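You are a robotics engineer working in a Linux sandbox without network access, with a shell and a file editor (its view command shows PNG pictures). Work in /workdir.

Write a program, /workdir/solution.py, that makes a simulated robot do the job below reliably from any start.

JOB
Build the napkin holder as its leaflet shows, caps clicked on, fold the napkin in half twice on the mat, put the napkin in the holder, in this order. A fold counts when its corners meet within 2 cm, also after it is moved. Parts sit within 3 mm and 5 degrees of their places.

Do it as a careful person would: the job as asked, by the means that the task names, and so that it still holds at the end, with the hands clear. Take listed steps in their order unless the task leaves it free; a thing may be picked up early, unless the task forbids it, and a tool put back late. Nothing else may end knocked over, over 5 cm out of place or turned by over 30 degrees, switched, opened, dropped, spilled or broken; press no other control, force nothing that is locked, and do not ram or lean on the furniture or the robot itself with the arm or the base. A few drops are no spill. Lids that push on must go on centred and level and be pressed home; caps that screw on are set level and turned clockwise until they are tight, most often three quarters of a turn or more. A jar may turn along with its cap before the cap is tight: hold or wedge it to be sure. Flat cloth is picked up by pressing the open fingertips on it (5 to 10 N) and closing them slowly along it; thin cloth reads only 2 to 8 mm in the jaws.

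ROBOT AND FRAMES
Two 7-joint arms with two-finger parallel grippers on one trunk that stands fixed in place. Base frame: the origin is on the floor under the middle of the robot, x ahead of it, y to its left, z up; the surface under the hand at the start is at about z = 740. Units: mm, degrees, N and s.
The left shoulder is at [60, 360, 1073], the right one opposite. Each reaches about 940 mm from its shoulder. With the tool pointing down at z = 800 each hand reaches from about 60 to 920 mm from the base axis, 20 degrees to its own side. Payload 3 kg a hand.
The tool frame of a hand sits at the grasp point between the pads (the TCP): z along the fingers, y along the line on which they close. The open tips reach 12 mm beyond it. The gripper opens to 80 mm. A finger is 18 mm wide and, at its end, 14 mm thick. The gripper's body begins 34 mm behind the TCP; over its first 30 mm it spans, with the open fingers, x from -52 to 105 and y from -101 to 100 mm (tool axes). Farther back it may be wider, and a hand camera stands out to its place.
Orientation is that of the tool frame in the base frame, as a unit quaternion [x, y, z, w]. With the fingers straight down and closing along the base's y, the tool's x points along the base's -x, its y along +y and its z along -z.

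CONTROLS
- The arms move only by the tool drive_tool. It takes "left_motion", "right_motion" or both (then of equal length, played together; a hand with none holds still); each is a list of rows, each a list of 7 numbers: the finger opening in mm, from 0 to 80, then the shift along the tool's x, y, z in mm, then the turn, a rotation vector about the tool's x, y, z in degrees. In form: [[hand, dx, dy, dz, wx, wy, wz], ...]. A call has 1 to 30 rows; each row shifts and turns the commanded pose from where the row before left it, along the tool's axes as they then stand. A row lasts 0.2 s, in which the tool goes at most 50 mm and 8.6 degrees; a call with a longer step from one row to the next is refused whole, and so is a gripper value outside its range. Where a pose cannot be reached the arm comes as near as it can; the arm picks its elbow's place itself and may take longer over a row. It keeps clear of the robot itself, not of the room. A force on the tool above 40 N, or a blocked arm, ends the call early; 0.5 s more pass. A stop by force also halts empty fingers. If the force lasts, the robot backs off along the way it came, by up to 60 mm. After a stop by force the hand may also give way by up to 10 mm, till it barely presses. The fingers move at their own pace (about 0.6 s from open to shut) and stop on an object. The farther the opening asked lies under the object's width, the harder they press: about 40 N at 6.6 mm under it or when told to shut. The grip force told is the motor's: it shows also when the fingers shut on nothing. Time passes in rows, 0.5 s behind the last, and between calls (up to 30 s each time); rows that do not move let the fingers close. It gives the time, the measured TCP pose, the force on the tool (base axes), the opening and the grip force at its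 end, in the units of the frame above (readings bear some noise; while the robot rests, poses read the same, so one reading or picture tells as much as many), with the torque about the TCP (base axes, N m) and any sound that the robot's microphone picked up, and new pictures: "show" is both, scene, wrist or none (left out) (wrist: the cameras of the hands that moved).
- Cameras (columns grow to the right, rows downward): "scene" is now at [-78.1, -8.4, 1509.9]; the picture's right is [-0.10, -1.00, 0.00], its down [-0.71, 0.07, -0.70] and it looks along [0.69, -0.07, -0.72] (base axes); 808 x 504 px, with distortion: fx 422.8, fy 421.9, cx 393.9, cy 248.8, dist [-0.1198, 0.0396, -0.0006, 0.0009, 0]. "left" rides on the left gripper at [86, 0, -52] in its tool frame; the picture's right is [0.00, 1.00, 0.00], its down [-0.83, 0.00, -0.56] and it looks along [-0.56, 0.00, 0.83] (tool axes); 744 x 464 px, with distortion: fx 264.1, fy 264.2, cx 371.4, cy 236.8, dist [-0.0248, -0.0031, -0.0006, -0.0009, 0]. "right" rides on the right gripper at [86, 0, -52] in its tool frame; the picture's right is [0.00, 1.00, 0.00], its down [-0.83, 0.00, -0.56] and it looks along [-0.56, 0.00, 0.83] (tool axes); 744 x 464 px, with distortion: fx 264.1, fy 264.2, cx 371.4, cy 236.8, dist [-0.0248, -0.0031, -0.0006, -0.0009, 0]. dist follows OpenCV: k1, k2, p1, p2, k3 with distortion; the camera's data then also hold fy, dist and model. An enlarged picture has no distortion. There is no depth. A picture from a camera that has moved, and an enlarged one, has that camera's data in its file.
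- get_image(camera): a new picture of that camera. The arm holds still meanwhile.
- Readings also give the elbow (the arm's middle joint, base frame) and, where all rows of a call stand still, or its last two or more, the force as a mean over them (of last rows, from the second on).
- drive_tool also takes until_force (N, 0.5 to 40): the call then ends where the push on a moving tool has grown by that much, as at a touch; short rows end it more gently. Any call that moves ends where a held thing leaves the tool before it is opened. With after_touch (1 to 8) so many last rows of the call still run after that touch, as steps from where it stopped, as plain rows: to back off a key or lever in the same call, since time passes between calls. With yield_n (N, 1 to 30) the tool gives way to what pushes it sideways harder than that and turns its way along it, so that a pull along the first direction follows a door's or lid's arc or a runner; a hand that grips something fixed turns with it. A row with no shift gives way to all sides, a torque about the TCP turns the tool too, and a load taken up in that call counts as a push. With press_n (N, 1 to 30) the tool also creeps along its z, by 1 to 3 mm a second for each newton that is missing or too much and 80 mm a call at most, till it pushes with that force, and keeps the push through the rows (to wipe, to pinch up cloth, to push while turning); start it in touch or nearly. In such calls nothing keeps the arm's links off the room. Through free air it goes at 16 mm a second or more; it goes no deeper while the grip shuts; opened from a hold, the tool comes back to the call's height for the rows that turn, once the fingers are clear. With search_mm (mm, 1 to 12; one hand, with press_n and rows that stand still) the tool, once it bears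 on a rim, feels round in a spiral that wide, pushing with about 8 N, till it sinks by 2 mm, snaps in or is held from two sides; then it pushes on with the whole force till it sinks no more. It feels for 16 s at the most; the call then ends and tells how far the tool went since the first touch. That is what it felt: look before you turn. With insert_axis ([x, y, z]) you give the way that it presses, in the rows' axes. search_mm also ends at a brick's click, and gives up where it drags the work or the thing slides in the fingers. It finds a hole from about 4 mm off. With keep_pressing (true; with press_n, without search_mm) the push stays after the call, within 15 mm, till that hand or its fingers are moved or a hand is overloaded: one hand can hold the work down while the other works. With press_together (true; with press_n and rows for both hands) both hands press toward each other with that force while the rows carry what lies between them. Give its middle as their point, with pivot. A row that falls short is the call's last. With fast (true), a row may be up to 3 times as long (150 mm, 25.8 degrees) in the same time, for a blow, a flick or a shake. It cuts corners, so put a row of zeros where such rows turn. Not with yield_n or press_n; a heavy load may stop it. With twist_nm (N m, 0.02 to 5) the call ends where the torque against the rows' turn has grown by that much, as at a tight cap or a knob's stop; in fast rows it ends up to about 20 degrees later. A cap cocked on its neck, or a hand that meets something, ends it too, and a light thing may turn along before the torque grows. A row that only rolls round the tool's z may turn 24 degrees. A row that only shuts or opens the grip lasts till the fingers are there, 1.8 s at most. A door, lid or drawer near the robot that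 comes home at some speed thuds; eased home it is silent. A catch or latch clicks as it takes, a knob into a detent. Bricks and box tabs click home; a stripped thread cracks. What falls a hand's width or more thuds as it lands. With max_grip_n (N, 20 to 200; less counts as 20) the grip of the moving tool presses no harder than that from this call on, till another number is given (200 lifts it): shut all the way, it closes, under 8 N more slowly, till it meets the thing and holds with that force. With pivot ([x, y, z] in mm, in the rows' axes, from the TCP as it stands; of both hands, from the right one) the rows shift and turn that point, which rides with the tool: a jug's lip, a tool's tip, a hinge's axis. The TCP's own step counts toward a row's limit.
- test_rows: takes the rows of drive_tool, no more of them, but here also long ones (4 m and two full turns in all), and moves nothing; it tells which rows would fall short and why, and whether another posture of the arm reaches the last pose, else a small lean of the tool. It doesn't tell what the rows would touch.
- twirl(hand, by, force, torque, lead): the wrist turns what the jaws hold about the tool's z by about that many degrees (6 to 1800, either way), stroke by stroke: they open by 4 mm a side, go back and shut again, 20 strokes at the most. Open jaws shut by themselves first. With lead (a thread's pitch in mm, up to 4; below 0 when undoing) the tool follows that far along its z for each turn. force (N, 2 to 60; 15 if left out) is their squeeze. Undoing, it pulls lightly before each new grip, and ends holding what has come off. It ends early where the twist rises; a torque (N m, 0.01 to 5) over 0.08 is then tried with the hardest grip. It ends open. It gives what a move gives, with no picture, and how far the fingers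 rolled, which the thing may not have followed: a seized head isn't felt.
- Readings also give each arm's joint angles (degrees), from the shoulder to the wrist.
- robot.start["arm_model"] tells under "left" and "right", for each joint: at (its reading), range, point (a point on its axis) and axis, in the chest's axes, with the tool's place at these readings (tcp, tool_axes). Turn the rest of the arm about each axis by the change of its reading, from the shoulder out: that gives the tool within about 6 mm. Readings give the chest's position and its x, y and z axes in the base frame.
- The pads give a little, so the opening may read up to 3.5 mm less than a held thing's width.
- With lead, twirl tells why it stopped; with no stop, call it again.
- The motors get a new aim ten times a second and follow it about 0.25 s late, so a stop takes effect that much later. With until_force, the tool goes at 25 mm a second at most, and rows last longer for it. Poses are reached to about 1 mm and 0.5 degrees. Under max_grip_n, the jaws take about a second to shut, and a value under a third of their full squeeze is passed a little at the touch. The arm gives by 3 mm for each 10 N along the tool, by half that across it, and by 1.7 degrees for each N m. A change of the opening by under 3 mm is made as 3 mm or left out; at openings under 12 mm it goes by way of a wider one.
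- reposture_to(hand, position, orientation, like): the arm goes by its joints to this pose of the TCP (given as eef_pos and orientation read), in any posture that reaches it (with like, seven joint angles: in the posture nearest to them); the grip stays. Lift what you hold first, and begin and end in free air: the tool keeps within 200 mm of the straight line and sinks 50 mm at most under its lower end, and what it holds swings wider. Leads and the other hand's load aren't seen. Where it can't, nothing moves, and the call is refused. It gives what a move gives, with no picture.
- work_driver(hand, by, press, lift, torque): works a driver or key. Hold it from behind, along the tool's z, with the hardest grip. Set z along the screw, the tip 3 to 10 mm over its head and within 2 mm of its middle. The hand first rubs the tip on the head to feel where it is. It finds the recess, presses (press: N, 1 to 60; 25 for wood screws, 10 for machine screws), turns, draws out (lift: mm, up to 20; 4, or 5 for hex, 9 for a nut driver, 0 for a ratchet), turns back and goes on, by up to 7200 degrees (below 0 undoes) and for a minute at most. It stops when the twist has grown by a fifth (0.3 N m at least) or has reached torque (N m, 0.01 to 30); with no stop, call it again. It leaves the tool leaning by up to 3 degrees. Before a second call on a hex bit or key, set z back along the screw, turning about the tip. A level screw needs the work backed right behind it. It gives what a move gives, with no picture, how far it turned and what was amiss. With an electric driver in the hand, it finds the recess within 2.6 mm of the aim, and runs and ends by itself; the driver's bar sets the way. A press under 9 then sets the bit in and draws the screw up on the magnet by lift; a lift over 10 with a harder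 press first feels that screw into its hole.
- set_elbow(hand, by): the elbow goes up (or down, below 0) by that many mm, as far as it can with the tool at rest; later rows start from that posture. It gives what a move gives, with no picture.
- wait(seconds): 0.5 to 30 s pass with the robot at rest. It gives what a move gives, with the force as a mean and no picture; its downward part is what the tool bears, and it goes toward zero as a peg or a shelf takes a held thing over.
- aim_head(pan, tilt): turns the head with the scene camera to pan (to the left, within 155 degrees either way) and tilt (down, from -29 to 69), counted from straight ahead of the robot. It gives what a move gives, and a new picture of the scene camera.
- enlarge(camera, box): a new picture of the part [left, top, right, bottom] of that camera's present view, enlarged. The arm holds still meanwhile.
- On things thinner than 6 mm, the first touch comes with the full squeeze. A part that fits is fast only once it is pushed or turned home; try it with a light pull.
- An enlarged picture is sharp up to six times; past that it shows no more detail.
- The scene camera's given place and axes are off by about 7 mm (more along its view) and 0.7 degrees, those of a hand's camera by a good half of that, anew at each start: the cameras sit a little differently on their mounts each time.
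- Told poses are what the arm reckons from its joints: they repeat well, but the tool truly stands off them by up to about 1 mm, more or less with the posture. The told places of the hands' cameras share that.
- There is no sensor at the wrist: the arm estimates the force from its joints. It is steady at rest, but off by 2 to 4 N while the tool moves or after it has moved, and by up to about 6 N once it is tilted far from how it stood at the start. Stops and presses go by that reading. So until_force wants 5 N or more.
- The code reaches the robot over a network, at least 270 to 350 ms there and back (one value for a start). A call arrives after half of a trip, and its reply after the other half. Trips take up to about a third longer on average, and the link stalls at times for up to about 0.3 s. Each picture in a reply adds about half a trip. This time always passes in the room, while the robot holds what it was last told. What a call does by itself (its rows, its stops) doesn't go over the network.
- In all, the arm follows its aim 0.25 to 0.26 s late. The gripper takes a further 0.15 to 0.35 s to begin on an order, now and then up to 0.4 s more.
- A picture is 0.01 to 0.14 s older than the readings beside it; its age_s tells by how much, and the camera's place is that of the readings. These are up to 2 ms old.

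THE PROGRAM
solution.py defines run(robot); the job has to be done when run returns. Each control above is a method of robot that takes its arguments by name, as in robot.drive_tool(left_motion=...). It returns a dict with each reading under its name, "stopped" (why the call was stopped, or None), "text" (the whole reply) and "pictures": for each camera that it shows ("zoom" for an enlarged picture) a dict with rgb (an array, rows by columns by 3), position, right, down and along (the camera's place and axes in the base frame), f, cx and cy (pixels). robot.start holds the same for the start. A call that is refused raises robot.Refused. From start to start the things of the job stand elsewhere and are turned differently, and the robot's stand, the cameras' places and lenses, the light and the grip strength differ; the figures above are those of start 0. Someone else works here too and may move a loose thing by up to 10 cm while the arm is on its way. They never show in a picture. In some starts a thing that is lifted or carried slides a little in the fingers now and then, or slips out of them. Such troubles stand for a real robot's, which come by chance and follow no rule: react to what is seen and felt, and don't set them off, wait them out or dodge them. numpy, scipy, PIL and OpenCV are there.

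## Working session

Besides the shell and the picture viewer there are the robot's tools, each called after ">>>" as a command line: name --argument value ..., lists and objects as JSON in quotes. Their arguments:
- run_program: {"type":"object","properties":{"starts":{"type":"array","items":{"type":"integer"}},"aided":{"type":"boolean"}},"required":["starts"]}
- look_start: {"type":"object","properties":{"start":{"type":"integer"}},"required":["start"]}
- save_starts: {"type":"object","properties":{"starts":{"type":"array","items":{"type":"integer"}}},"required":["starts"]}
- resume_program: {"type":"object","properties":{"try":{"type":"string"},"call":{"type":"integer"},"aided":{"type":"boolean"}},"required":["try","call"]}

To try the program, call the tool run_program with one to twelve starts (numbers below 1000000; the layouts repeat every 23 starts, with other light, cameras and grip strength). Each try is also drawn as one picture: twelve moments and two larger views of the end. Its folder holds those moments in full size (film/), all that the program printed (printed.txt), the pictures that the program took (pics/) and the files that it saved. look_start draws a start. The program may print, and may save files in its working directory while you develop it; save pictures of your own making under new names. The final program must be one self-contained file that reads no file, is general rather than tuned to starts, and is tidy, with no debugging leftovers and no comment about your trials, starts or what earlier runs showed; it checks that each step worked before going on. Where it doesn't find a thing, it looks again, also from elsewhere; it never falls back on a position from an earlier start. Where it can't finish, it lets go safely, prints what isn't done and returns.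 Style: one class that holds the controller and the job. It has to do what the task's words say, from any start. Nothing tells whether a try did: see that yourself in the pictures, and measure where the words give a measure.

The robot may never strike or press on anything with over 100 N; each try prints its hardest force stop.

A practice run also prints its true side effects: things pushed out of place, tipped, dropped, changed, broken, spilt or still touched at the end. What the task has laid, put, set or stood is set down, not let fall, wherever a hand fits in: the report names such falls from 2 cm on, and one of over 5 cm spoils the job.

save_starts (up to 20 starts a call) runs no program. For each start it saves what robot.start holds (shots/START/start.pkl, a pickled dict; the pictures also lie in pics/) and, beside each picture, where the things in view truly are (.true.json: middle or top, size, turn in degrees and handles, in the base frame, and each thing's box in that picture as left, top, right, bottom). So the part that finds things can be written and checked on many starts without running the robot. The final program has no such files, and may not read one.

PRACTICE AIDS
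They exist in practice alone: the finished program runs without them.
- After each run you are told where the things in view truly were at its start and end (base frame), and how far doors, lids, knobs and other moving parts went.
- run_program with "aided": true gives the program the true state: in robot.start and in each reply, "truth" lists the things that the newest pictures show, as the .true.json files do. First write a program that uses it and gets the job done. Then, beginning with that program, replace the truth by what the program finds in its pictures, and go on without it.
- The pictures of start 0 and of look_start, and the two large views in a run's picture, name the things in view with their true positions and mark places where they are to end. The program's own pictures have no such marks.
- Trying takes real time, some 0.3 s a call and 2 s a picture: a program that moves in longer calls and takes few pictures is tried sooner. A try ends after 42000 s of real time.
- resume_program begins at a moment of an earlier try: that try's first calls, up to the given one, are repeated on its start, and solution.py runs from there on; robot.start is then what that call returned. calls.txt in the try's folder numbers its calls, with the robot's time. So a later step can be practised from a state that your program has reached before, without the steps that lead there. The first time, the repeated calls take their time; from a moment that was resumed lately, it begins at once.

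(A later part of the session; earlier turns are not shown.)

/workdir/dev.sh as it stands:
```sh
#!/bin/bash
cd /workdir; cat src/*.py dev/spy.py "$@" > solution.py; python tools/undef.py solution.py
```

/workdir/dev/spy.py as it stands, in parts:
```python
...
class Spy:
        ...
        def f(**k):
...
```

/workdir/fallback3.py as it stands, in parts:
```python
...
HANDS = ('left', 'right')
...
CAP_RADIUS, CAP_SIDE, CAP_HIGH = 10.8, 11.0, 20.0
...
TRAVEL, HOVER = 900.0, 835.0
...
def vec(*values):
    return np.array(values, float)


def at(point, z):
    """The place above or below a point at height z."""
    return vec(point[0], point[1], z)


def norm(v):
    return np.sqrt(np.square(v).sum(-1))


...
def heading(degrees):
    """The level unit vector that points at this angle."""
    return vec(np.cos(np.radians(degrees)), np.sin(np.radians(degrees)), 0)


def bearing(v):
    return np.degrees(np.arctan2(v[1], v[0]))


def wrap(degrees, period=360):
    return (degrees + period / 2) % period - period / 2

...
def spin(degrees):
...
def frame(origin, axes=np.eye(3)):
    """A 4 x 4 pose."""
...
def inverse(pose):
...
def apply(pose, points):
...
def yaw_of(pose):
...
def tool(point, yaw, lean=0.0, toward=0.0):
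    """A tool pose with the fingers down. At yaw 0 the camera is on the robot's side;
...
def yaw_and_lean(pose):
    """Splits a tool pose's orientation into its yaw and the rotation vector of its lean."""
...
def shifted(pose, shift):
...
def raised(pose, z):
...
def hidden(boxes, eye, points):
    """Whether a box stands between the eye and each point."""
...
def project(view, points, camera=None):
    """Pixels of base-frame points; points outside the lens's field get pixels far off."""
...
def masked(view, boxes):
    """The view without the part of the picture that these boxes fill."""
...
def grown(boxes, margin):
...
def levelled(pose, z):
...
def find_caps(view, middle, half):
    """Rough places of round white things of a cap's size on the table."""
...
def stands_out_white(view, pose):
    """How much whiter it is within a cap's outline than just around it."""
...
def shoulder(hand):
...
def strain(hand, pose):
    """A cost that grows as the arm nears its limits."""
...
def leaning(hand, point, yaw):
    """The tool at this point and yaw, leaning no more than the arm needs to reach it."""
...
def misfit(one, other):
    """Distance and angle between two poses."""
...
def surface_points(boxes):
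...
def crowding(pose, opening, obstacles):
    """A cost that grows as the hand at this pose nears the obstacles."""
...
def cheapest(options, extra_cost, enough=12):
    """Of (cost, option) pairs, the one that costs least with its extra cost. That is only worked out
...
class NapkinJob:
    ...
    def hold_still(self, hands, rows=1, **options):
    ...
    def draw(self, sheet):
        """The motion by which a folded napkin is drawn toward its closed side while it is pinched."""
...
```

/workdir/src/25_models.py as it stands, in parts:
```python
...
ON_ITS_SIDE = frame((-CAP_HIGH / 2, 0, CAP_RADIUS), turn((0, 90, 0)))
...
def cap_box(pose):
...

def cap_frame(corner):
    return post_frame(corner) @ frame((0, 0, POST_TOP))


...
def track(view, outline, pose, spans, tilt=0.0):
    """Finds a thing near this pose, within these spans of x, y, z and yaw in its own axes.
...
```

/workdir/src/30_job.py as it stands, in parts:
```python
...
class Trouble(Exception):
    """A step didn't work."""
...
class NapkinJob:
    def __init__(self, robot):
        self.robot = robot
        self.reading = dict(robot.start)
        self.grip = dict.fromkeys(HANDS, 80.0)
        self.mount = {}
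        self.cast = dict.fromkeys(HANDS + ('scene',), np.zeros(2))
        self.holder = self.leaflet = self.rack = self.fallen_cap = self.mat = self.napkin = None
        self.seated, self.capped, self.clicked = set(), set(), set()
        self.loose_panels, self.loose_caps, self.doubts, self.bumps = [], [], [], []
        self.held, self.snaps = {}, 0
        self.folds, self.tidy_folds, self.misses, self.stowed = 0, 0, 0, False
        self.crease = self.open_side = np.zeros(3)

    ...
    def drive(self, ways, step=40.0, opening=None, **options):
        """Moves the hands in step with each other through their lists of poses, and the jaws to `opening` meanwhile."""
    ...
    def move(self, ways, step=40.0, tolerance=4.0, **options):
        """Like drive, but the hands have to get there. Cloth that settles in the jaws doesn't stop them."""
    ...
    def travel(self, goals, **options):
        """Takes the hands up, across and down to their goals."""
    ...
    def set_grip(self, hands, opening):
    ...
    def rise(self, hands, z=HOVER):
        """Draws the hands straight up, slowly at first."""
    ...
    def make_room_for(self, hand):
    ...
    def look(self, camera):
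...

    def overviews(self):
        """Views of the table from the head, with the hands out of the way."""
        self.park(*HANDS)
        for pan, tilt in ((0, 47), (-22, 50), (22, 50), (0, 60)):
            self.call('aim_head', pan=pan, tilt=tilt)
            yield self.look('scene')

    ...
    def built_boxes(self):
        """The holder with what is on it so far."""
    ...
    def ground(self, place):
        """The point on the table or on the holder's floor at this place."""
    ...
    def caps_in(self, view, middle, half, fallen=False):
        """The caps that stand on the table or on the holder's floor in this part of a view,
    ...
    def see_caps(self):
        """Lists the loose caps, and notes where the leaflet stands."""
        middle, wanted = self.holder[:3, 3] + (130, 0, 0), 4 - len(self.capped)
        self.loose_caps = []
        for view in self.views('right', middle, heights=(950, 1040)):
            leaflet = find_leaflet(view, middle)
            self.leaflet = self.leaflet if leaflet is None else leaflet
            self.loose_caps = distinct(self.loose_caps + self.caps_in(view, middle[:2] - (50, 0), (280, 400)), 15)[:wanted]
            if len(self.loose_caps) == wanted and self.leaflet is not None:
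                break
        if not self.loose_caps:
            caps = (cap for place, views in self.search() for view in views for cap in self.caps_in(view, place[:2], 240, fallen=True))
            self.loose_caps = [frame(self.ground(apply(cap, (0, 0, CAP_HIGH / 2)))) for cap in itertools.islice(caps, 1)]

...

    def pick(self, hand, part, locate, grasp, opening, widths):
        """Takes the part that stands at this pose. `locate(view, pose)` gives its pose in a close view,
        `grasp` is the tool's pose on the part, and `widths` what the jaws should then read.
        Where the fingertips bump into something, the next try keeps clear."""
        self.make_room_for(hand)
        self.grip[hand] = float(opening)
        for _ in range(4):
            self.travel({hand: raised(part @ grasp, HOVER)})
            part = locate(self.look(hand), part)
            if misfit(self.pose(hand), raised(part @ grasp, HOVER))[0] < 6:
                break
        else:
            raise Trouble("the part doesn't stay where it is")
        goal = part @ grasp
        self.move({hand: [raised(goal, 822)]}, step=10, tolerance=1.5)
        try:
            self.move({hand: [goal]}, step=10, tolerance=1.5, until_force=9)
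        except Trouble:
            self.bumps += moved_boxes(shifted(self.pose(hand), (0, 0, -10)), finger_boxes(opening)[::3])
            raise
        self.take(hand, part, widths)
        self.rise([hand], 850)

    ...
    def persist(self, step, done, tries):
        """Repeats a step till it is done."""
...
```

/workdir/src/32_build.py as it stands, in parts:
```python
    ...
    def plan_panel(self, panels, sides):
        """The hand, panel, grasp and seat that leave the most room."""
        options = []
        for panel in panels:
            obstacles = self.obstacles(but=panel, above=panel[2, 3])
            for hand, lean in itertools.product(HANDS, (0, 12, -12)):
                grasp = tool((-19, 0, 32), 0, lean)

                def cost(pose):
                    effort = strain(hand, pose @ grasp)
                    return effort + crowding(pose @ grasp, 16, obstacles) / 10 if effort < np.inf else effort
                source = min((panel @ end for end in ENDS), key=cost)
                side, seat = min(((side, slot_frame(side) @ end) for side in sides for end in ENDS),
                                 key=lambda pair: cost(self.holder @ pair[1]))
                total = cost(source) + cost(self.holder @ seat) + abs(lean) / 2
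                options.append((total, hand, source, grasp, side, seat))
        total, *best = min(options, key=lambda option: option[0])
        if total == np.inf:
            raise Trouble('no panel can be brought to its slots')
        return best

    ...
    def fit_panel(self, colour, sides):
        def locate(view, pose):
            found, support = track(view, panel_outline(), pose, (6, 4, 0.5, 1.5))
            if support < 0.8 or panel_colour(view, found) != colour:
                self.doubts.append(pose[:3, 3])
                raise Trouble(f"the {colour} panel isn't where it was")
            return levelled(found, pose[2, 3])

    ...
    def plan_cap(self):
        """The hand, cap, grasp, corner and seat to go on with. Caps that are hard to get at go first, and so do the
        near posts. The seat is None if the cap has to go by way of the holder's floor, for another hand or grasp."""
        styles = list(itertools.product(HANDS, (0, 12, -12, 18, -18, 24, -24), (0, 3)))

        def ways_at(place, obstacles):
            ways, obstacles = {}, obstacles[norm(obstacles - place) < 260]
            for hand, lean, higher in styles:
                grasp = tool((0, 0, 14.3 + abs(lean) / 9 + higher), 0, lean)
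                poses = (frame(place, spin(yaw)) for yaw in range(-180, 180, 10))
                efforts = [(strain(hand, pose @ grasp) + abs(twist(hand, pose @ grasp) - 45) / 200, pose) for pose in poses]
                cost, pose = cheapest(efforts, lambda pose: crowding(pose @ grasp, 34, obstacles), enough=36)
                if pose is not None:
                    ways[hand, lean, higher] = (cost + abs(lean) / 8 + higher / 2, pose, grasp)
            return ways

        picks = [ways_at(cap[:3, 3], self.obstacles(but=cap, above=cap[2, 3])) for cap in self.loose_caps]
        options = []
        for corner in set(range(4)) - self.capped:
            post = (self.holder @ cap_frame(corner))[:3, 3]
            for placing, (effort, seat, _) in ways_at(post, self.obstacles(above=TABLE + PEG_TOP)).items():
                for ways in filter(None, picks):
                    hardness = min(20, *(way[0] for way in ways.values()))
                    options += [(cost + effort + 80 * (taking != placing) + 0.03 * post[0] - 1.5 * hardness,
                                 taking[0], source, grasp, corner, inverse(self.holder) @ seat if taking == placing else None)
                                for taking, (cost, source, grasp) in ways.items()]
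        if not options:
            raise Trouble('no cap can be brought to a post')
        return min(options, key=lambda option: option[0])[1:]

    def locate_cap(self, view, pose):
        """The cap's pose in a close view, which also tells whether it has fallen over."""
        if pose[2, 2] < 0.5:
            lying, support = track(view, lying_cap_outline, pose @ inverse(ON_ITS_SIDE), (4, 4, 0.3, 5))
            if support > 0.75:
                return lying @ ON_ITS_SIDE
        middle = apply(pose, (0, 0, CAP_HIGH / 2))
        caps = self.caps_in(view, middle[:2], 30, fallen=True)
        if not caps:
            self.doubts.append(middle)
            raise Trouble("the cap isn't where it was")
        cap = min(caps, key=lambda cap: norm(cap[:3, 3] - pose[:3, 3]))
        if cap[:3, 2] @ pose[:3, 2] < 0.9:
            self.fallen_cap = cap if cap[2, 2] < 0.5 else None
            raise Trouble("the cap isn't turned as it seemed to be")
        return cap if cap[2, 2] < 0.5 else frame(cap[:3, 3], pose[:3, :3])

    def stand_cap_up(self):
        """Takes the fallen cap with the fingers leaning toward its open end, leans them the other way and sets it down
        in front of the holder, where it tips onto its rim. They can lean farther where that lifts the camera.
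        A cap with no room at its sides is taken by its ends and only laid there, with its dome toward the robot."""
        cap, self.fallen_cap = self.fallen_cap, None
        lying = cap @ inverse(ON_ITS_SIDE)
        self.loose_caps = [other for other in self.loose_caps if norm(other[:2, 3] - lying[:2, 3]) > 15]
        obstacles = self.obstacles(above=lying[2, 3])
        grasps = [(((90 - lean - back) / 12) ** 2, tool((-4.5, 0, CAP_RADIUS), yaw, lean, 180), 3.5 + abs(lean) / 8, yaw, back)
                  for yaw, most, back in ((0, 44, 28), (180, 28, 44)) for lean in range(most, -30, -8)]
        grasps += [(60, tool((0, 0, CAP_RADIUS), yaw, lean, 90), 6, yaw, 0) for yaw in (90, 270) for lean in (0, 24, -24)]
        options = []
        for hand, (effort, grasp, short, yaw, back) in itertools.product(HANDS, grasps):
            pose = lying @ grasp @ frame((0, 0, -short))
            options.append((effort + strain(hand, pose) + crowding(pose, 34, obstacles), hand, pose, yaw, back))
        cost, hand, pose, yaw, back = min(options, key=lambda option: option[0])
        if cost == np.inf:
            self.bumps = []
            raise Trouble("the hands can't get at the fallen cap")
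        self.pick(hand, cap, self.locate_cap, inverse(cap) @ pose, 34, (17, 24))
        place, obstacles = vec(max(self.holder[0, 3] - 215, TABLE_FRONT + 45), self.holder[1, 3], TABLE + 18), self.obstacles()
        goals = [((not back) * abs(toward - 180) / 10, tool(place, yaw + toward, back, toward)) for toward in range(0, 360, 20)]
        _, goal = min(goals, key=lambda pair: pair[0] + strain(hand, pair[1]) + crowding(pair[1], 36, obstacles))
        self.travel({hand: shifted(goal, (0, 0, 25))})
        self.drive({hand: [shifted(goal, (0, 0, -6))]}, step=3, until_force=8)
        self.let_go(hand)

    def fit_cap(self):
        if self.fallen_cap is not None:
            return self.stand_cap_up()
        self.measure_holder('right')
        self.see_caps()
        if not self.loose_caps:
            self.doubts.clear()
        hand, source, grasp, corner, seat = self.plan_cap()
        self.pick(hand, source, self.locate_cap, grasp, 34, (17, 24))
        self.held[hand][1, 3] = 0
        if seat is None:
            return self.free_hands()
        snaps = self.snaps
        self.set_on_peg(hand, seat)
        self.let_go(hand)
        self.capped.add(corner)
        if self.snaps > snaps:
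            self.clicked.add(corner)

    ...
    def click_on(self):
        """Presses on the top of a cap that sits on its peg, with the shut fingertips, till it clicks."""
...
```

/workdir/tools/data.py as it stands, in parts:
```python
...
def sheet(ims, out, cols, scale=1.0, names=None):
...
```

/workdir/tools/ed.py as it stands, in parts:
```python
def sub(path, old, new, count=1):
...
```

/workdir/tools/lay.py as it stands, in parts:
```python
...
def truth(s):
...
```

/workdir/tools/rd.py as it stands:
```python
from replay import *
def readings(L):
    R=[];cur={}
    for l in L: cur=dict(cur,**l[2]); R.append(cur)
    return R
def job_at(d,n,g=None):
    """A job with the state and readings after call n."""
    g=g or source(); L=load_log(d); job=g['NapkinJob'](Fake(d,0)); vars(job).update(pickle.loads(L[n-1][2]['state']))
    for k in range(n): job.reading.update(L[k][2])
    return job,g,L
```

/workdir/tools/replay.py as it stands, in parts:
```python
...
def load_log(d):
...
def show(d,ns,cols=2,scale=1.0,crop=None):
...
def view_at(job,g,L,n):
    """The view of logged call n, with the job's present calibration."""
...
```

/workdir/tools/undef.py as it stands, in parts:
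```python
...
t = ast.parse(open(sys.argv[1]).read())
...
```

```bash
cd /workdir && cp -r src src_bak_ctx_e && cat tools/ed.py && cd tools && cat > e3.py <<'EOF'
import re
def edit(path, old, new):
    s=open(path).read(); assert s.count(old)==1,(s.count(old),old); open(path,'w').write(s.replace(old,new))
def span(path, a, b, new):
    s=open(path).read(); i=s.index(a); j=s.index(b,i); open(path,'w').write(s[:i]+new+s[j:])
J='/workdir/src/30_job.py'; B='/workdir/src/32_build.py'
edit(J,'self.fallen_cap = self.mat','self.stray_cap = self.mat')
edit(J,'''    def overviews(self):''','''    def view_from_above(self, hand, place):
        """A close view with the hand's camera right over this place, so that no wall hides it."""
        obstacles = self.obstacles()
        stances = (tool(at(place, 860), yaw) @ frame((-70, 0, 0)) for yaw in range(0, 360, 20))
        self.make_room_for(hand)
        self.travel({hand: min(stances, key=lambda pose: strain(hand, pose) + crowding(pose, 34, obstacles))})
        return self.look(hand)

    def overviews(self):''')
span(J,'    def pick(self','        try:\n            self.move({hand: [goal]}','''    def pick(self, hand, part, locate, grasp, opening, widths):
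        """Takes the part that stands at this pose. `locate(hand, pose)` gives its pose by a close look,
        `grasp` is the tool's pose on the part, and `widths` what the jaws should then read.
        Where the fingertips bump into something, the next try keeps clear."""
        self.make_room_for(hand)
        self.grip[hand] = float(opening)
        for _ in range(4):
            self.travel({hand: raised(part @ grasp, HOVER)})
            expected, part = part, locate(hand, part)
            if misfit(expected @ grasp, part @ grasp)[0] < 6:
                break
        else:
            raise Trouble("the part doesn't stay where it is")
        goal = part @ grasp
        if misfit(self.pose(hand), raised(goal, HOVER))[0] > 20:
            self.travel({hand: raised(goal, HOVER)})
        self.move({hand: [raised(goal, 822)]}, step=10, tolerance=1.5)
''')
edit(B,'''        def locate(view, pose):
            found, support''','''        def locate(hand, pose):
            view = self.look(hand)
            found, support''')
edit(B,'''        options = []
        for corner in set(range(4)) - self.capped:''','''        if not all(picks):
            self.stray_cap = self.loose_caps[picks.index({})]
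            raise Trouble('a cap is in a tight spot')
        options = []
        for corner in set(range(4)) - self.capped:''')
edit(B,'for ways in filter(None, picks):','for ways in picks:')
span(B,'    def locate_cap(self','        place, obstacles = vec(max(self.holder[0, 3] - 215','''    def nearest_cap(self, view, place):
        """The pose of the cap that a close view shows about this place, standing or lying."""
        caps = self.caps_in(view, place[:2], 30, fallen=True)
        if not caps:
            self.doubts.append(place)
            raise Trouble("the cap isn't where it was")
        return min(caps, key=lambda cap: norm(cap_middle(cap) - place))

    def locate_cap(self, hand, pose):
        """The cap's pose by a close look, which also tells whether it has fallen over."""
        view = self.look(hand)
        if hidden(self.built_boxes()[1:], view['camera'][:3, 3], surface_points([cap_box(pose)])).mean() > 0.2:
            view = self.view_from_above(hand, cap_middle(pose))
        if pose[2, 2] < 0.5:
            lying, support = track(view, lying_cap_outline, pose @ inverse(ON_ITS_SIDE), (4, 4, 0.3, 5))
            if support > 0.75:
                return lying @ ON_ITS_SIDE
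        cap = self.nearest_cap(view, cap_middle(pose))
        if cap[:3, 2] @ pose[:3, 2] < 0.9:
            self.stray_cap = cap if cap[2, 2] < 0.5 else None
            raise Trouble("the cap isn't turned as it seemed to be")
        return cap if cap[2, 2] < 0.5 else frame(cap[:3, 3], pose[:3, :3])

    def plan_stray_cap(self, cap):
        """The cost, hand and tool pose for taking a stray cap, and the tool's yaw and lean for setting it down.
        A lying cap tips onto its rim if the fingers take it leaning toward its open end and set it down leaning the
        other way; they can lean farther where that lifts the camera. Without room for that, any grasp will do."""
        place = frame(self.ground(cap_middle(cap)), spin(bearing(cap[:3, 2])))
        obstacles = self.obstacles(above=place[2, 3])
        grasps = [(60 + abs(wrap(yaw, 90)) / 5 + abs(lean) / 10 + abs(aside), tool((0, 0, CAP_RADIUS), yaw, lean, yaw), aside, 8, yaw, 0)
                  for yaw, lean, aside in itertools.product(range(0, 360, 15), range(-30, 31, 15), (0, 5, -5))]
        if cap[2, 2] < 0.5:
            grasps += [(((90 - lean - back) / 12) ** 2, tool((-4.5, 0, CAP_RADIUS), yaw, lean, 180), 0, 3.5 + abs(lean) / 8, yaw, back)
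                       for yaw, most, back in ((0, 44, 28), (180, 28, 44)) for lean in range(most, -30, -8)]
        options = []
        for hand, (effort, grasp, aside, short, yaw, back) in itertools.product(HANDS, grasps):
            pose = place @ grasp @ frame((aside, 0, -short))
            options.append((effort + strain(hand, pose), (hand, pose, yaw, back)))
        return cheapest(options, lambda option: crowding(option[1], 34, obstacles), enough=40)

    def draw_cap_out(self, cap):
        """Draws a cap that the jaws can't get round toward open ground, with the shut fingertips pressed on it."""
        hand = min(HANDS, key=lambda hand: norm(cap[:3, 3] - shoulder(hand)))
        cap = self.nearest_cap(self.view_from_above(hand, cap_middle(cap)), cap_middle(cap))
        middle, obstacles = cap_middle(cap), self.obstacles(above=cap_middle(cap)[2])
        shifts = [30 * heading(angle) for angle in range(0, 360, 30)]
        gains = [(min(self.plan_stray_cap(shifted(cap, shift))[0], 120) / 4, shift) for shift in shifts
                 if min(norm(obstacles - middle - shift * part).min() for part in (0.3, 0.6, 1)) > CAP_RADIUS]
        options = []
        for hand, yaw, lean, x, y in itertools.product(HANDS, range(0, 360, 15), (0, 15, -15), (0, 5, -5), (0, 8, -8)):
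            pose = tool(middle + (0, 0, CAP_RADIUS), yaw, lean, yaw) @ frame((x, y, -12))
            effort = abs(lean) / 5 + abs(x) + abs(y) + strain(hand, pose)
            options += [(effort + gain, (hand, pose, shift)) for gain, shift in gains]

        def extra_cost(option):
            hand, pose, shift = option
            return crowding(pose, 0, obstacles) + crowding(shifted(pose, shift), 0, obstacles) + strain(hand, shifted(pose, shift)) / 10
        _, option = cheapest(options, extra_cost, enough=40)
        if option is None:
            self.doubts.append(middle)
            raise Trouble("the hands can't get at the cap")
        hand, pose, shift = option
        self.make_room_for(hand)
        self.grip[hand] = 0.0
        self.travel({hand: raised(pose, HOVER)})
        self.move({hand: [shifted(pose, (0, 0, 6))]}, step=10, tolerance=1.5, until_force=9)
        self.drive({hand: [shifted(pose, (0, 0, -5))]}, step=1, until_force=5)
        self.drive({hand: [shifted(self.pose(hand), shift)]}, step=3, until_force=15)
        self.rise([hand], 850)

    def fetch_stray_cap(self):
        """Sets a cap that has fallen over or is in a tight spot down in front of the holder."""
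        cap, self.stray_cap = self.stray_cap, None
        self.loose_caps = [other for other in self.loose_caps if norm(cap_middle(other) - cap_middle(cap)) > 15]
        _, option = self.plan_stray_cap(cap)
        if option is None:
            self.bumps = []
            return self.draw_cap_out(cap)
        hand, pose, yaw, back = option
        self.pick(hand, cap, self.locate_cap, inverse(cap) @ pose, 34, (17, 25))
''')
edit(B,'''        if self.fallen_cap is not None:
            return self.stand_cap_up()''','''        if self.stray_cap is not None:
            return self.fetch_stray_cap()''')
edit(J,'self.ground(apply(cap, (0, 0, CAP_HIGH / 2)))','self.ground(cap_middle(cap))')
edit('/workdir/src/25_models.py','def cap_frame(corner):','''def cap_middle(pose):
    return apply(pose, (0, 0, CAP_HIGH / 2))


def cap_frame(corner):''')
EOF
python3 e3.py && cd .. && cat > dev/v1.py <<'EOF'
SPOTS = [(84, 84), (-90, -70), (140, 75), (-84, 84), (60, -140)]
def main(job):
    job.mount = {'left': vec(-0.39,  0.49,  2.06, -0.28,  0.19,  0.12), 'right': vec(-0.67,  3.74, -4.54, -0.08, -0.32, -0.4 )}
    job.seated = {0, 1, 2, 3}; job.holder = frame((643, -104, 740), spin(8)); job.capped = {0, 1, 2}; job.clicked = set(job.capped)
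    drops(job, SPOTS)
EOF
cat > dev/drops.py <<'EOF'
def drops(job, spots, tries=14):
    spots = list(spots); peg = job.set_on_peg; n = [0]
    class Dropped(BaseException): pass
    def where():
        c = [apply(inverse(job.holder), t['centre']) for t in (job.robot.truth or []) if t['name'] == 'snow cap' and 'centre' in t]
        return [np.round(p).astype(int).tolist() for p in c if p[2] < 40]
    def drop(hand, seat):
        if not spots: return peg(hand, seat)
        p = apply(job.holder, (*spots.pop(0), 0))
        job.travel({hand: leaning(hand, at(p, 815), yaw_and_lean(job.pose(hand))[0] * 0)}); job.set_grip([hand], 34); job.held.clear(); job.rise([hand], TRAVEL)
        raise Dropped()
    job.set_on_peg = drop
    for name in ('draw_cap_out', 'fetch_stray_cap', 'view_from_above', 'search'):
        def wrapit(f, name=name):
            def g(*a):
                r = f(*a); print('[%s %s]' % (name[:6], where() if name[0] == 'v' else ''), end=' '); return r
            return g
        setattr(job, name, wrapit(getattr(job, name)))
    while True:
        t0 = job.reading['time']; print('#%d' % len(_LOG), end=' ')
        try:
            job.persist(lambda: job.click_on() if job.capped - job.clicked else job.fit_cap(), lambda: len(job.clicked) == 4, tries); print('ALL ON'); return
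        except Dropped:
            print('=> fetched after %d s' % (job.reading['time'] - t0))
EOF
./dev.sh dev/drops.py dev/v1.py
```

```text
def sub(path, old, new, count=1):
    path = '/workdir/' + (path if '.' in path else 'src/%s.py' % path); s = open(path).read(); assert s.count(old) >= 1, (path, old); open(path, 'w').write(s.replace(old, new, count))
def between(path, a, b, new):
    path = '/workdir/' + (path if '.' in path else 'src/%s.py' % path); s = open(path).read(); i = s.index(a); j = s.index(b, i) if b else len(s); open(path, 'w').write(s[:i] + new + s[j:])
```

>>> resume_program --try "264_start534" --call 200 --aided true

```text
start 534: the program ran to its end; ended at 916 s after 178 calls; force stops 0; side effects: none; picture: runs/268_start534/film.png
truly, at the start (base frame, mm): holder middle [647.0, -97.0, 768.0], turned -84.0 degrees; snowflake panel middle [649.0, -290.0, 764.0], turned -9.0 degrees; lettered panel middle [643.0, -326.0, 764.0], turned -9.0 degrees; snowflake panel middle [638.0, -361.0, 764.0], turned -9.0 degrees; lettered panel middle [632.0, -397.0, 764.0], turned -9.0 degrees; snow cap middle [814.0, -24.0, 750.0], turned -109.0 degrees; snow cap middle [816.0, 42.0, 750.0], turned -106.0 degrees; snow cap middle [813.0, -125.0, 750.0], turned -93.0 degrees; snow cap middle [798.0, -356.0, 750.0], turned 149.0 degrees; napkin middle [652.0, 278.0, 741.0], its own corners [[496.0, 456.0, 741.0], [472.0, 123.0, 741.0], [808.0, 105.0, 741.0], [831.0, 424.0, 741.0]], 98% lying open; mat top [710.0, 260.0, 740.0], turned 90.0 degrees; holder top [647.0, -97.0, 748.0], turned 96.0 degrees; panel rest middle [640.0, -344.0, 748.0], turned -99.0 degrees; long snowflake arm middle [585.0, -472.0, 746.0],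 turned -3.0 degrees; long snowflake arm middle [585.0, -538.0, 746.0], turned 1.0 degrees; long snowflake arm middle [735.0, -472.0, 746.0], turned 3.0 degrees
truly, at the end (base frame, mm): holder middle [643.0, -104.0, 768.0], turned -82.0 degrees; snowflake panel middle [627.0, 5.0, 768.0], turned 8.0 degrees; lettered panel middle [752.0, -89.0, 768.0], turned 98.0 degrees; snowflake panel middle [658.0, -213.0, 768.0], turned 8.0 degrees; lettered panel middle [533.0, -119.0, 768.0], turned 98.0 degrees; snow cap middle [772.0, -7.0, 750.0], turned -54.0 degrees; snow cap middle [518.0, -10.0, 798.0], turned -152.0 degrees; snow cap middle [736.0, 20.0, 798.0], turned -74.0 degrees; snow cap middle [549.0, -228.0, 798.0], turned -177.0 degrees; napkin middle [652.0, 278.0, 741.0], its own corners [[496.0, 456.0, 741.0], [472.0, 123.0, 741.0], [808.0, 105.0, 741.0], [831.0, 424.0, 741.0]], 98% lying open; mat top [710.0, 260.0, 740.0], turned 90.0 degrees; holder top [643.0, -104.0, 748.0], turned 98.0 degrees; napkin holder leaflet middle [944.0, -165.0, 873.0], turned -90.0 degrees; star ornament pack middle [550.0, 760.0, 778.0], turned -90.0 degrees; snowflake ornament pack middle [650.0, 760.0, 778.0], turned -84.0 degrees; panel rest middle [641.0, -344.0, 748.0], turned -99.0 degrees
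#0 a cap is in a tight spot
[view_f [[142, 77, 10]]] [draw_c ] [fetch_ ] a cap is in a tight spot
[view_f [[142, 77, 10]]] [draw_c ] [fetch_ ] a cap is in a tight spot
[view_f [[141, 77, 10]]] the hands can't get at the cap
the cap isn't where it was
[search ] the cap isn't where it was
[search ] the cap isn't where it was
the cap isn't where it was
[search ] the cap isn't where it was
[search ] no cap can be brought to a post
a cap is in a tight spot
[view_f [[142, 77, 10]]] [draw_c ] [fetch_ ] Traceback (most recent call last):
  File "solution.py", line 2099, in run
    (main if 'main' in globals() else NapkinJob.run)(job)
    ~~~~~~~~~~~~~~~~~~~~~~~~~~~~~~~~~~~~~~~~~~~~~~~~^^^^^
  File "solution.py", line 2139, in main
    drops(job, SPOTS)
    ~~~~~^^^^^^^^^^^^
  File "solution.py", line 2132, in drops
    job.persist(lambda: job.click_on() if job.capped - job.clicked else job.fit_cap(), lambda: len(job.clicked) == 4, tries); print('ALL ON'); return
    ~~~~~~~~~~~^^^^^^^^^^^^^^^^^^^^^^^^^^^^^^^^^^^^^^^^^^^^^^^^^^^^^^^^^^^^^^^^^^^^^^^^^^^^^^^^^^^^^^^^^^^^^^^^^^^^^^^^^^^^^
  File "solution.py", line 1310, in persist
    raise Trouble('a step failed again and again')
<run_path>.Trouble: a step failed again and again

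calls 178 time 915
```

```bash
cd /workdir && grep -E "draw_cap|view_from|TROUBLE|pick" runs/268_start534/spy.txt | cut -c1-190 | head -70; cd tools; python3 -c "
from rd import *
L=load_log('/workdir/runs/268_start534')
ns=[i+1 for i,l in enumerate(L) if l[0]=='get_image' and ('view_from_above' in l[3] or 'locate_cap' in l[3])]
print(ns); show('/workdir/runs/268_start534',ns[:1]+ns[3:6],2,1.0)
"
```

```text
#4    TROUBLE a cap is in a tight spot
#5 view_from_above>travel  r [705.6, -3.9, 859.8] w79.9 F[1, -1, 1]
#6 g>view_from_above camera=right
#7 draw_cap_out>travel  r [779.3, -8.1, 835.1] w0.0 F[1, -1, 1]
#8 g>draw_cap_out until_force=9 r [778.6, -8.1, 780.6] w0.0 F[1, -1, 2]
#9 g>draw_cap_out until_force=5 r [779.4, -8.1, 774.5] w0.0 F[1, 0, 2] STOP stopped in row 12 (right hand): the force on the tool changed by as much as was asked; the commanded pose now lies
#10 g>draw_cap_out until_force=15 r [779.1, -37.2, 774.7] w0.0 F[0, 0, 0]
#11 draw_cap_out>rise  r [778.8, -37.4, 849.5] w0.0 F[1, 0, 0]
#15    TROUBLE a cap is in a tight spot
#16 view_from_above>travel  r [706.3, -3.7, 859.8] w0.0 F[2, 0, 0]
#17 g>view_from_above camera=right
#18 draw_cap_out>travel  r [779.7, -7.6, 835.8] w0.0 F[1, -2, 1]
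#19 g>draw_cap_out until_force=9 r [779.1, -7.5, 780.0] w0.0 F[1, 0, 2]
#20 g>draw_cap_out until_force=5 r [779.7, -7.5, 774.7] w0.0 F[1, 0, 2] STOP stopped in row 10 (right hand): the force on the tool changed by as much as was asked; the commanded pose now lie
#21 g>draw_cap_out until_force=15 r [779.0, -37.3, 774.0] w0.0 F[3, 1, 1]
#22 draw_cap_out>rise  r [778.8, -38.0, 850.0] w0.0 F[1, 0, 0]
#26    TROUBLE a cap is in a tight spot
#27 view_from_above>travel  r [705.5, -4.0, 860.3] w0.0 F[0, 0, 2]
#28 g>view_from_above camera=right
#28    TROUBLE the hands can't get at the cap
#36 pick>travel  r [783.3, -467.6, 836.0] w34.0 F[1, -1, -1]
#37 pick>locate_cap camera=right
#37    TROUBLE the cap isn't where it was
#62 pick>travel  r [777.6, -597.4, 836.5] w34.0 F[1, -1, 1]
#63 pick>locate_cap camera=right
#63    TROUBLE the cap isn't where it was
#88 pick>travel  r [632.1, -538.6, 833.9] w34.0 F[-1, 0, 0]
#89 pick>locate_cap camera=right
#89    TROUBLE the cap isn't where it was
#97 pick>travel  r [634.4, -473.8, 835.1] w34.0 F[0, 0, 1]
#98 pick>locate_cap camera=right
#98    TROUBLE the cap isn't where it was
#123 pick>travel  r [781.0, -537.4, 836.0] w34.0 F[1, -1, 0]
#124 pick>locate_cap camera=right
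#124    TROUBLE the cap isn't where it was
#167    TROUBLE no cap can be brought to a post
#171    TROUBLE a cap is in a tight spot
#172 view_from_above>travel  r [707.3, -3.7, 861.4] w34.0 F[0, -1, 2]
#173 g>view_from_above camera=right
#174 draw_cap_out>travel  r [778.6, -7.1, 836.3] w0.0 F[1, 0, 1]
#175 g>draw_cap_out until_force=9 r [778.8, -7.6, 779.5] w0.0 F[1, -1, 2]
#176 g>draw_cap_out until_force=5 r [779.5, -7.1, 774.6] w0.0 F[0, -1, 3] STOP stopped in row 9 (right hand): the force on the tool changed by as much as was asked; the commanded pose now li
#177 g>draw_cap_out until_force=15 r [779.2, -37.3, 775.1] w0.0 F[1, 1, 0]
#178 draw_cap_out>rise  r [778.6, -36.4, 849.7] w0.0 F[1, -1, 1]
#178    TROUBLE a step failed again and again
[6, 17, 28, 37, 63, 89, 98, 124, 173]
```

View /workdir/v/a.png

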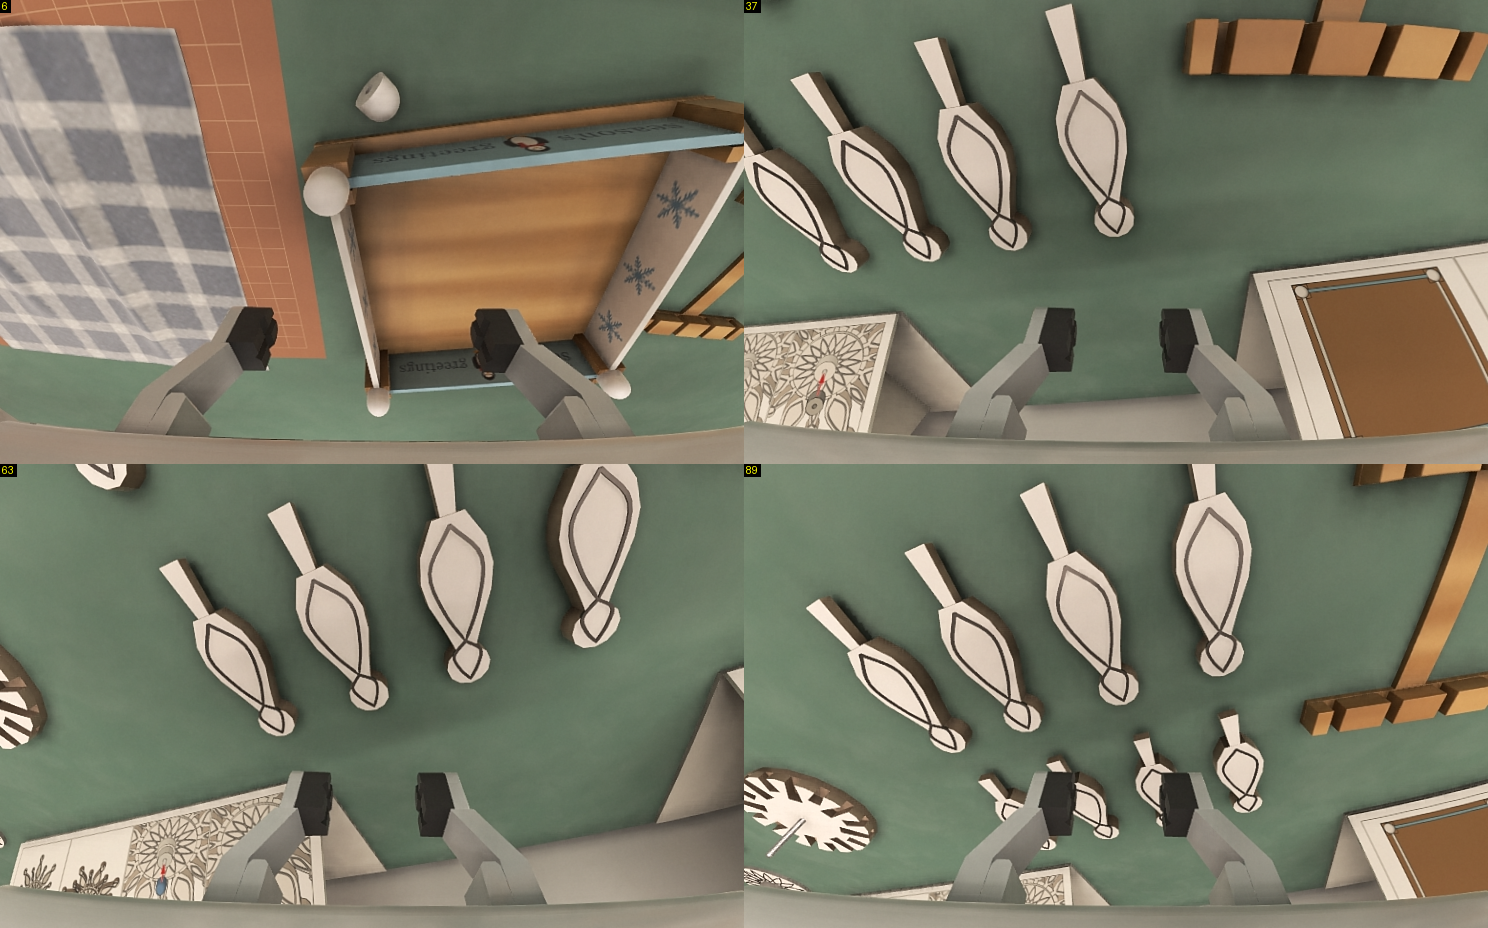

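```bash
cd /workdir/tools && cat > t43.py <<'EOF'
from rd import *
d='/workdir/runs/268_start534'
for n in (6,17,28,173):
    job,g,L=job_at(d,n); globals().update({k:v for k,v in g.items() if not k.startswith('__')})
    v=view_at(job,g,L,n); cap=job.nearest_cap(v,vec(775,-4,750)); print(cap_middle(cap),cap[:3,2],[ (t['centre']) for t in truth(L[n-1][2],'snow cap')][:1])
job,g,L=job_at(d,9); print(yaw_and_lean(job.pose('right')), L[8][2]['stopped'])
EOF
python3 t43.py
```

```text
[770.82  -7.17 750.8 ] [-0.66 -0.75  0.  ] [[772.0, -7.0, 750.0]]
[770.77  -7.49 750.8 ] [-0.65 -0.76  0.  ] [[772.0, -7.0, 750.0]]
[771.07  -7.32 750.8 ] [-0.67 -0.74  0.  ] [[772.0, -7.0, 750.0]]
[770.68  -7.59 750.8 ] [-0.63 -0.77  0.  ] [[772.0, -7.0, 750.0]]
(np.float64(74.91872676558691), array([14.11, -4.25,  0.  ])) stopped in row 12 (right hand): the force on the tool changed by as much as was asked; the commanded pose now lies on the row's line, as far along as the tool got
```

```bash
cd /workdir/tools && python3 - <<'EOF'
from ed import *
sub('32_build','''        self.move({hand: [shifted(pose, (0, 0, 6))]}, step=10, tolerance=1.5, until_force=9)
        self.drive({hand: [shifted(pose, (0, 0, -5))]}, step=1, until_force=5)
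        self.drive({hand: [shifted(self.pose(hand), shift)]}, step=3, until_force=15)
''','''        self.move({hand: [shifted(pose, (0, 0, 4))]}, step=10, tolerance=1.5, until_force=9)
        self.hold_still([hand], 5, press_n=5, keep_pressing=True)
        self.drive({hand: [shifted(self.pose(hand), shift)]}, step=4, press_n=5)
''')
EOF
cd ..; sed -i 's/drops(job, SPOTS)/drops(job, SPOTS, 7)/' dev/v1.py; ./dev.sh dev/drops.py dev/v1.py
```

```text
(no output)
```

>>> resume_program --try "264_start534" --call 200 --aided true

```text
start 534: the program ran to its end; ended at 615 s after 77 calls; force stops 0; side effects: none; picture: runs/269_start534/film.png
truly, at the start (base frame, mm): holder middle [647.0, -97.0, 768.0], turned -84.0 degrees; snowflake panel middle [649.0, -290.0, 764.0], turned -9.0 degrees; lettered panel middle [643.0, -326.0, 764.0], turned -9.0 degrees; snowflake panel middle [638.0, -361.0, 764.0], turned -9.0 degrees; lettered panel middle [632.0, -397.0, 764.0], turned -9.0 degrees; snow cap middle [814.0, -24.0, 750.0], turned -109.0 degrees; snow cap middle [816.0, 42.0, 750.0], turned -106.0 degrees; snow cap middle [813.0, -125.0, 750.0], turned -93.0 degrees; snow cap middle [798.0, -356.0, 750.0], turned 149.0 degrees; napkin middle [652.0, 278.0, 741.0], its own corners [[496.0, 456.0, 741.0], [472.0, 123.0, 741.0], [808.0, 105.0, 741.0], [831.0, 424.0, 741.0]], 98% lying open; mat top [710.0, 260.0, 740.0], turned 90.0 degrees; holder top [647.0, -97.0, 748.0], turned 96.0 degrees; panel rest middle [640.0, -344.0, 748.0], turned -99.0 degrees; long snowflake arm middle [585.0, -472.0, 746.0], turned -3.0 degrees; long snowflake arm middle [585.0, -538.0, 746.0], turned 1.0 degrees; long snowflake arm middle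 [735.0, -472.0, 746.0], turned 3.0 degrees
truly, at the end (base frame, mm): holder middle [643.0, -104.0, 768.0], turned -82.0 degrees; snowflake panel middle [627.0, 5.0, 768.0], turned 8.0 degrees; lettered panel middle [752.0, -89.0, 768.0], turned 98.0 degrees; snowflake panel middle [658.0, -213.0, 768.0], turned 8.0 degrees; lettered panel middle [533.0, -119.0, 768.0], turned 98.0 degrees; snow cap middle [775.0, -27.0, 750.0], turned -46.0 degrees; snow cap middle [518.0, -10.0, 798.0], turned -152.0 degrees; snow cap middle [736.0, 20.0, 798.0], turned -74.0 degrees; snow cap middle [549.0, -228.0, 798.0], turned -177.0 degrees; napkin middle [652.0, 278.0, 741.0], its own corners [[496.0, 456.0, 741.0], [472.0, 123.0, 741.0], [808.0, 105.0, 741.0], [831.0, 424.0, 741.0]], 98% lying open; mat top [710.0, 260.0, 740.0], turned 90.0 degrees; holder top [643.0, -104.0, 748.0], turned 98.0 degrees; long snowflake arm middle [585.0, -538.0, 746.0], turned 1.0 degrees; long snowflake arm middle [585.0, -472.0, 746.0], turned -3.0 degrees; long snowflake arm middle [585.0, -604.0, 746.0], turned -2.0 degrees; long snowflake arm middle [735.0, -538.0, 746.0], turned -2.0 degrees
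#0 a cap is in a tight spot
[view_f [[142, 77, 10]]] [draw_c ] [fetch_ ] a cap is in a tight spot
[view_f [[142, 57, 10]]] the cap isn't where it was
the cap isn't where it was
[search ] the cap isn't where it was
[search ] the cap isn't where it was
Traceback (most recent call last):
  File "solution.py", line 2099, in run
    (main if 'main' in globals() else NapkinJob.run)(job)
    ~~~~~~~~~~~~~~~~~~~~~~~~~~~~~~~~~~~~~~~~~~~~~~~~^^^^^
  File "solution.py", line 2139, in main
    drops(job, SPOTS, 7)
    ~~~~~^^^^^^^^^^^^^^^
  File "solution.py", line 2132, in drops
    job.persist(lambda: job.click_on() if job.capped - job.clicked else job.fit_cap(), lambda: len(job.clicked) == 4, tries); print('ALL ON'); return
    ~~~~~~~~~~~^^^^^^^^^^^^^^^^^^^^^^^^^^^^^^^^^^^^^^^^^^^^^^^^^^^^^^^^^^^^^^^^^^^^^^^^^^^^^^^^^^^^^^^^^^^^^^^^^^^^^^^^^^^^^
  File "solution.py", line 1310, in persist
    raise Trouble('a step failed again and again')
<run_path>.Trouble: a step failed again and again

calls 77 time 615
```

```bash
cd /workdir && sed -n 1,26p runs/269_start534/spy.txt | cut -c1-150; cd tools; cat > t44.py <<'EOF'
from rd import *
import sys
d='/workdir/runs/'+sys.argv[1]; ims=[]
for n in map(int,sys.argv[2:]):
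    job,g,L=job_at(d,n); globals().update({k:v for k,v in g.items() if not k.startswith('__')})
    v=view_at(job,g,L,n); T=[t['centre'] for t in truth(L[n-1][2],'snow cap') if t['centre'][2]<780]
    k=n
    while not T: k-=1; T=[t['centre'] for t in truth(L[k-1][2],'snow cap') if t['centre'][2]<780]
    v=masked(v, grown(job.built_boxes()[1:], 1)); print(n,T); img=None
    for rough in find_caps(v,vec(*T[0][:2]),30):
        fits=[]
        for outline, posture, yaw, span in [(cap_outline, np.eye(4), 0, 0)] + [(lying_cap_outline, ON_ITS_SIDE, yaw, 15) for yaw in range(0, 360, 30)]:
            pose, support = track(v, outline, frame(job.ground(rough), spin(yaw)), (6, 6, 0.3, span)); P=levelled(pose, job.ground(pose[:3, 3])[2]) @ posture
            fits.append((support,span,yaw_of(pose),cap_middle(P),stands_out_white(v,P),outline,pose))
        fits.sort(key=lambda f:-f[0]); print(' rough',rough)
        for f in fits[:3]: print('   %.2f %d %.0f %s w%.2f'%f[:5])
        img=draw(g,v,fits[0][5],fits[0][6],4,img)
    if img is None: img=draw(g,v,cap_outline,frame(job.ground(vec(*T[0]))),4,col=(0,255,0))
    u=(project(v,vec(*T[0]))*4).astype(int); img=np.pad(img,((200,200),(200,200),(0,0))); ims.append(img[u[1]:u[1]+400,u[0]:u[0]+400])
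sheet(ims,'/workdir/v/a.png',4,1.0,sys.argv[2:])
EOF
python3 t44.py 269_start534 4 6 15 17
```

```text
#1 views>travel  r [623.6, -106.3, 929.9] w79.9 F[1, 0, 0]
#2 measure_holder>views camera=right
#2    track track_holder sup 0.95 step [-0.22  0.57  0.44 -0.01 -0.01  0.15]
#3 views>travel  r [748.2, -103.5, 950.3] w79.9 F[0, -1, 0]
#4 see_caps>views camera=right
#4    TROUBLE a cap is in a tight spot
#5 view_from_above>travel  r [705.6, -3.9, 859.8] w79.9 F[1, -1, 1]
#6 g>view_from_above camera=right
#7 draw_cap_out>travel  r [779.2, -8.4, 834.9] w0.0 F[1, 0, 0]
#8 g>draw_cap_out until_force=9 r [779.0, -7.3, 778.2] w0.0 F[1, -1, 2]
#9 g>draw_cap_out press_n=5 keep_pressing=True r [778.8, -6.4, 775.0] w0.0 F[1, -1, 2]
#10 g>draw_cap_out press_n=5 r [780.7, -36.1, 774.1] w0.0 F[1, 0, 6]
#11 draw_cap_out>rise  r [779.6, -36.4, 846.7] w0.0 F[1, -1, -1]
#12 views>travel  r [623.8, -105.6, 930.3] w0.0 F[2, 1, 1]
#13 measure_holder>views camera=right
#13    track track_holder sup 0.94 step [ 0.19  0.1   0.43  0.12 -0.05 -0.05]
#14 views>travel  r [747.5, -102.7, 949.6] w0.0 F[1, -1, 0]
#15 see_caps>views camera=right
#15    TROUBLE a cap is in a tight spot
#16 view_from_above>travel  r [711.8, -2.8, 859.2] w0.0 F[2, -1, 1]
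#17 g>view_from_above camera=right
#17    TROUBLE the cap isn't where it was
#18 free_hands>rise  r [711.9, -3.7, 899.7] w0.0 F[2, 0, -1]
#19 views>travel  r [623.9, -106.1, 930.4] w0.0 F[2, 0, 0]
#20 measure_holder>views camera=right
#20    track track_holder sup 0.93 step [-0.01 -0.22  0.42  0.15  0.01 -0.02]
4 [[772.0, -7.0, 750.0]]
 rough [778.  -4. 750.]
   0.93 15 -134 [772.05  -7.69 750.8 ] w1.00
   0.89 15 -22 [775.41  -5.9  750.8 ] w1.00
   0.88 0 -0 [775.81  -4.09 750.  ] w1.00
6 [[772.0, -7.0, 750.0]]
 rough [772.   -5.5 750. ]
   0.80 15 -131 [770.82  -7.17 750.8 ] w0.96
   0.77 15 -32 [772.27  -6.92 750.8 ] w0.97
   0.72 15 -111 [770.87  -7.6  750.8 ] w0.93
15 [[775.0, -27.0, 750.0]]
 rough [779.5 -27.  750. ]
   0.98 15 161 [774.72 -26.92 750.8 ] w1.00
   0.98 15 164 [774.41 -27.05 750.8 ] w1.00
   0.96 15 60 [777.46 -26.17 750.8 ] w1.00
17 [[775.0, -27.0, 750.0]]
 rough [775.  -28.5 750. ]
   0.73 15 52 [777.29 -27.55 750.8 ] w0.97
   0.73 15 150 [773.48 -27.37 750.8 ] w0.90
   0.70 15 155 [773.48 -27.51 750.8 ] w0.90
```

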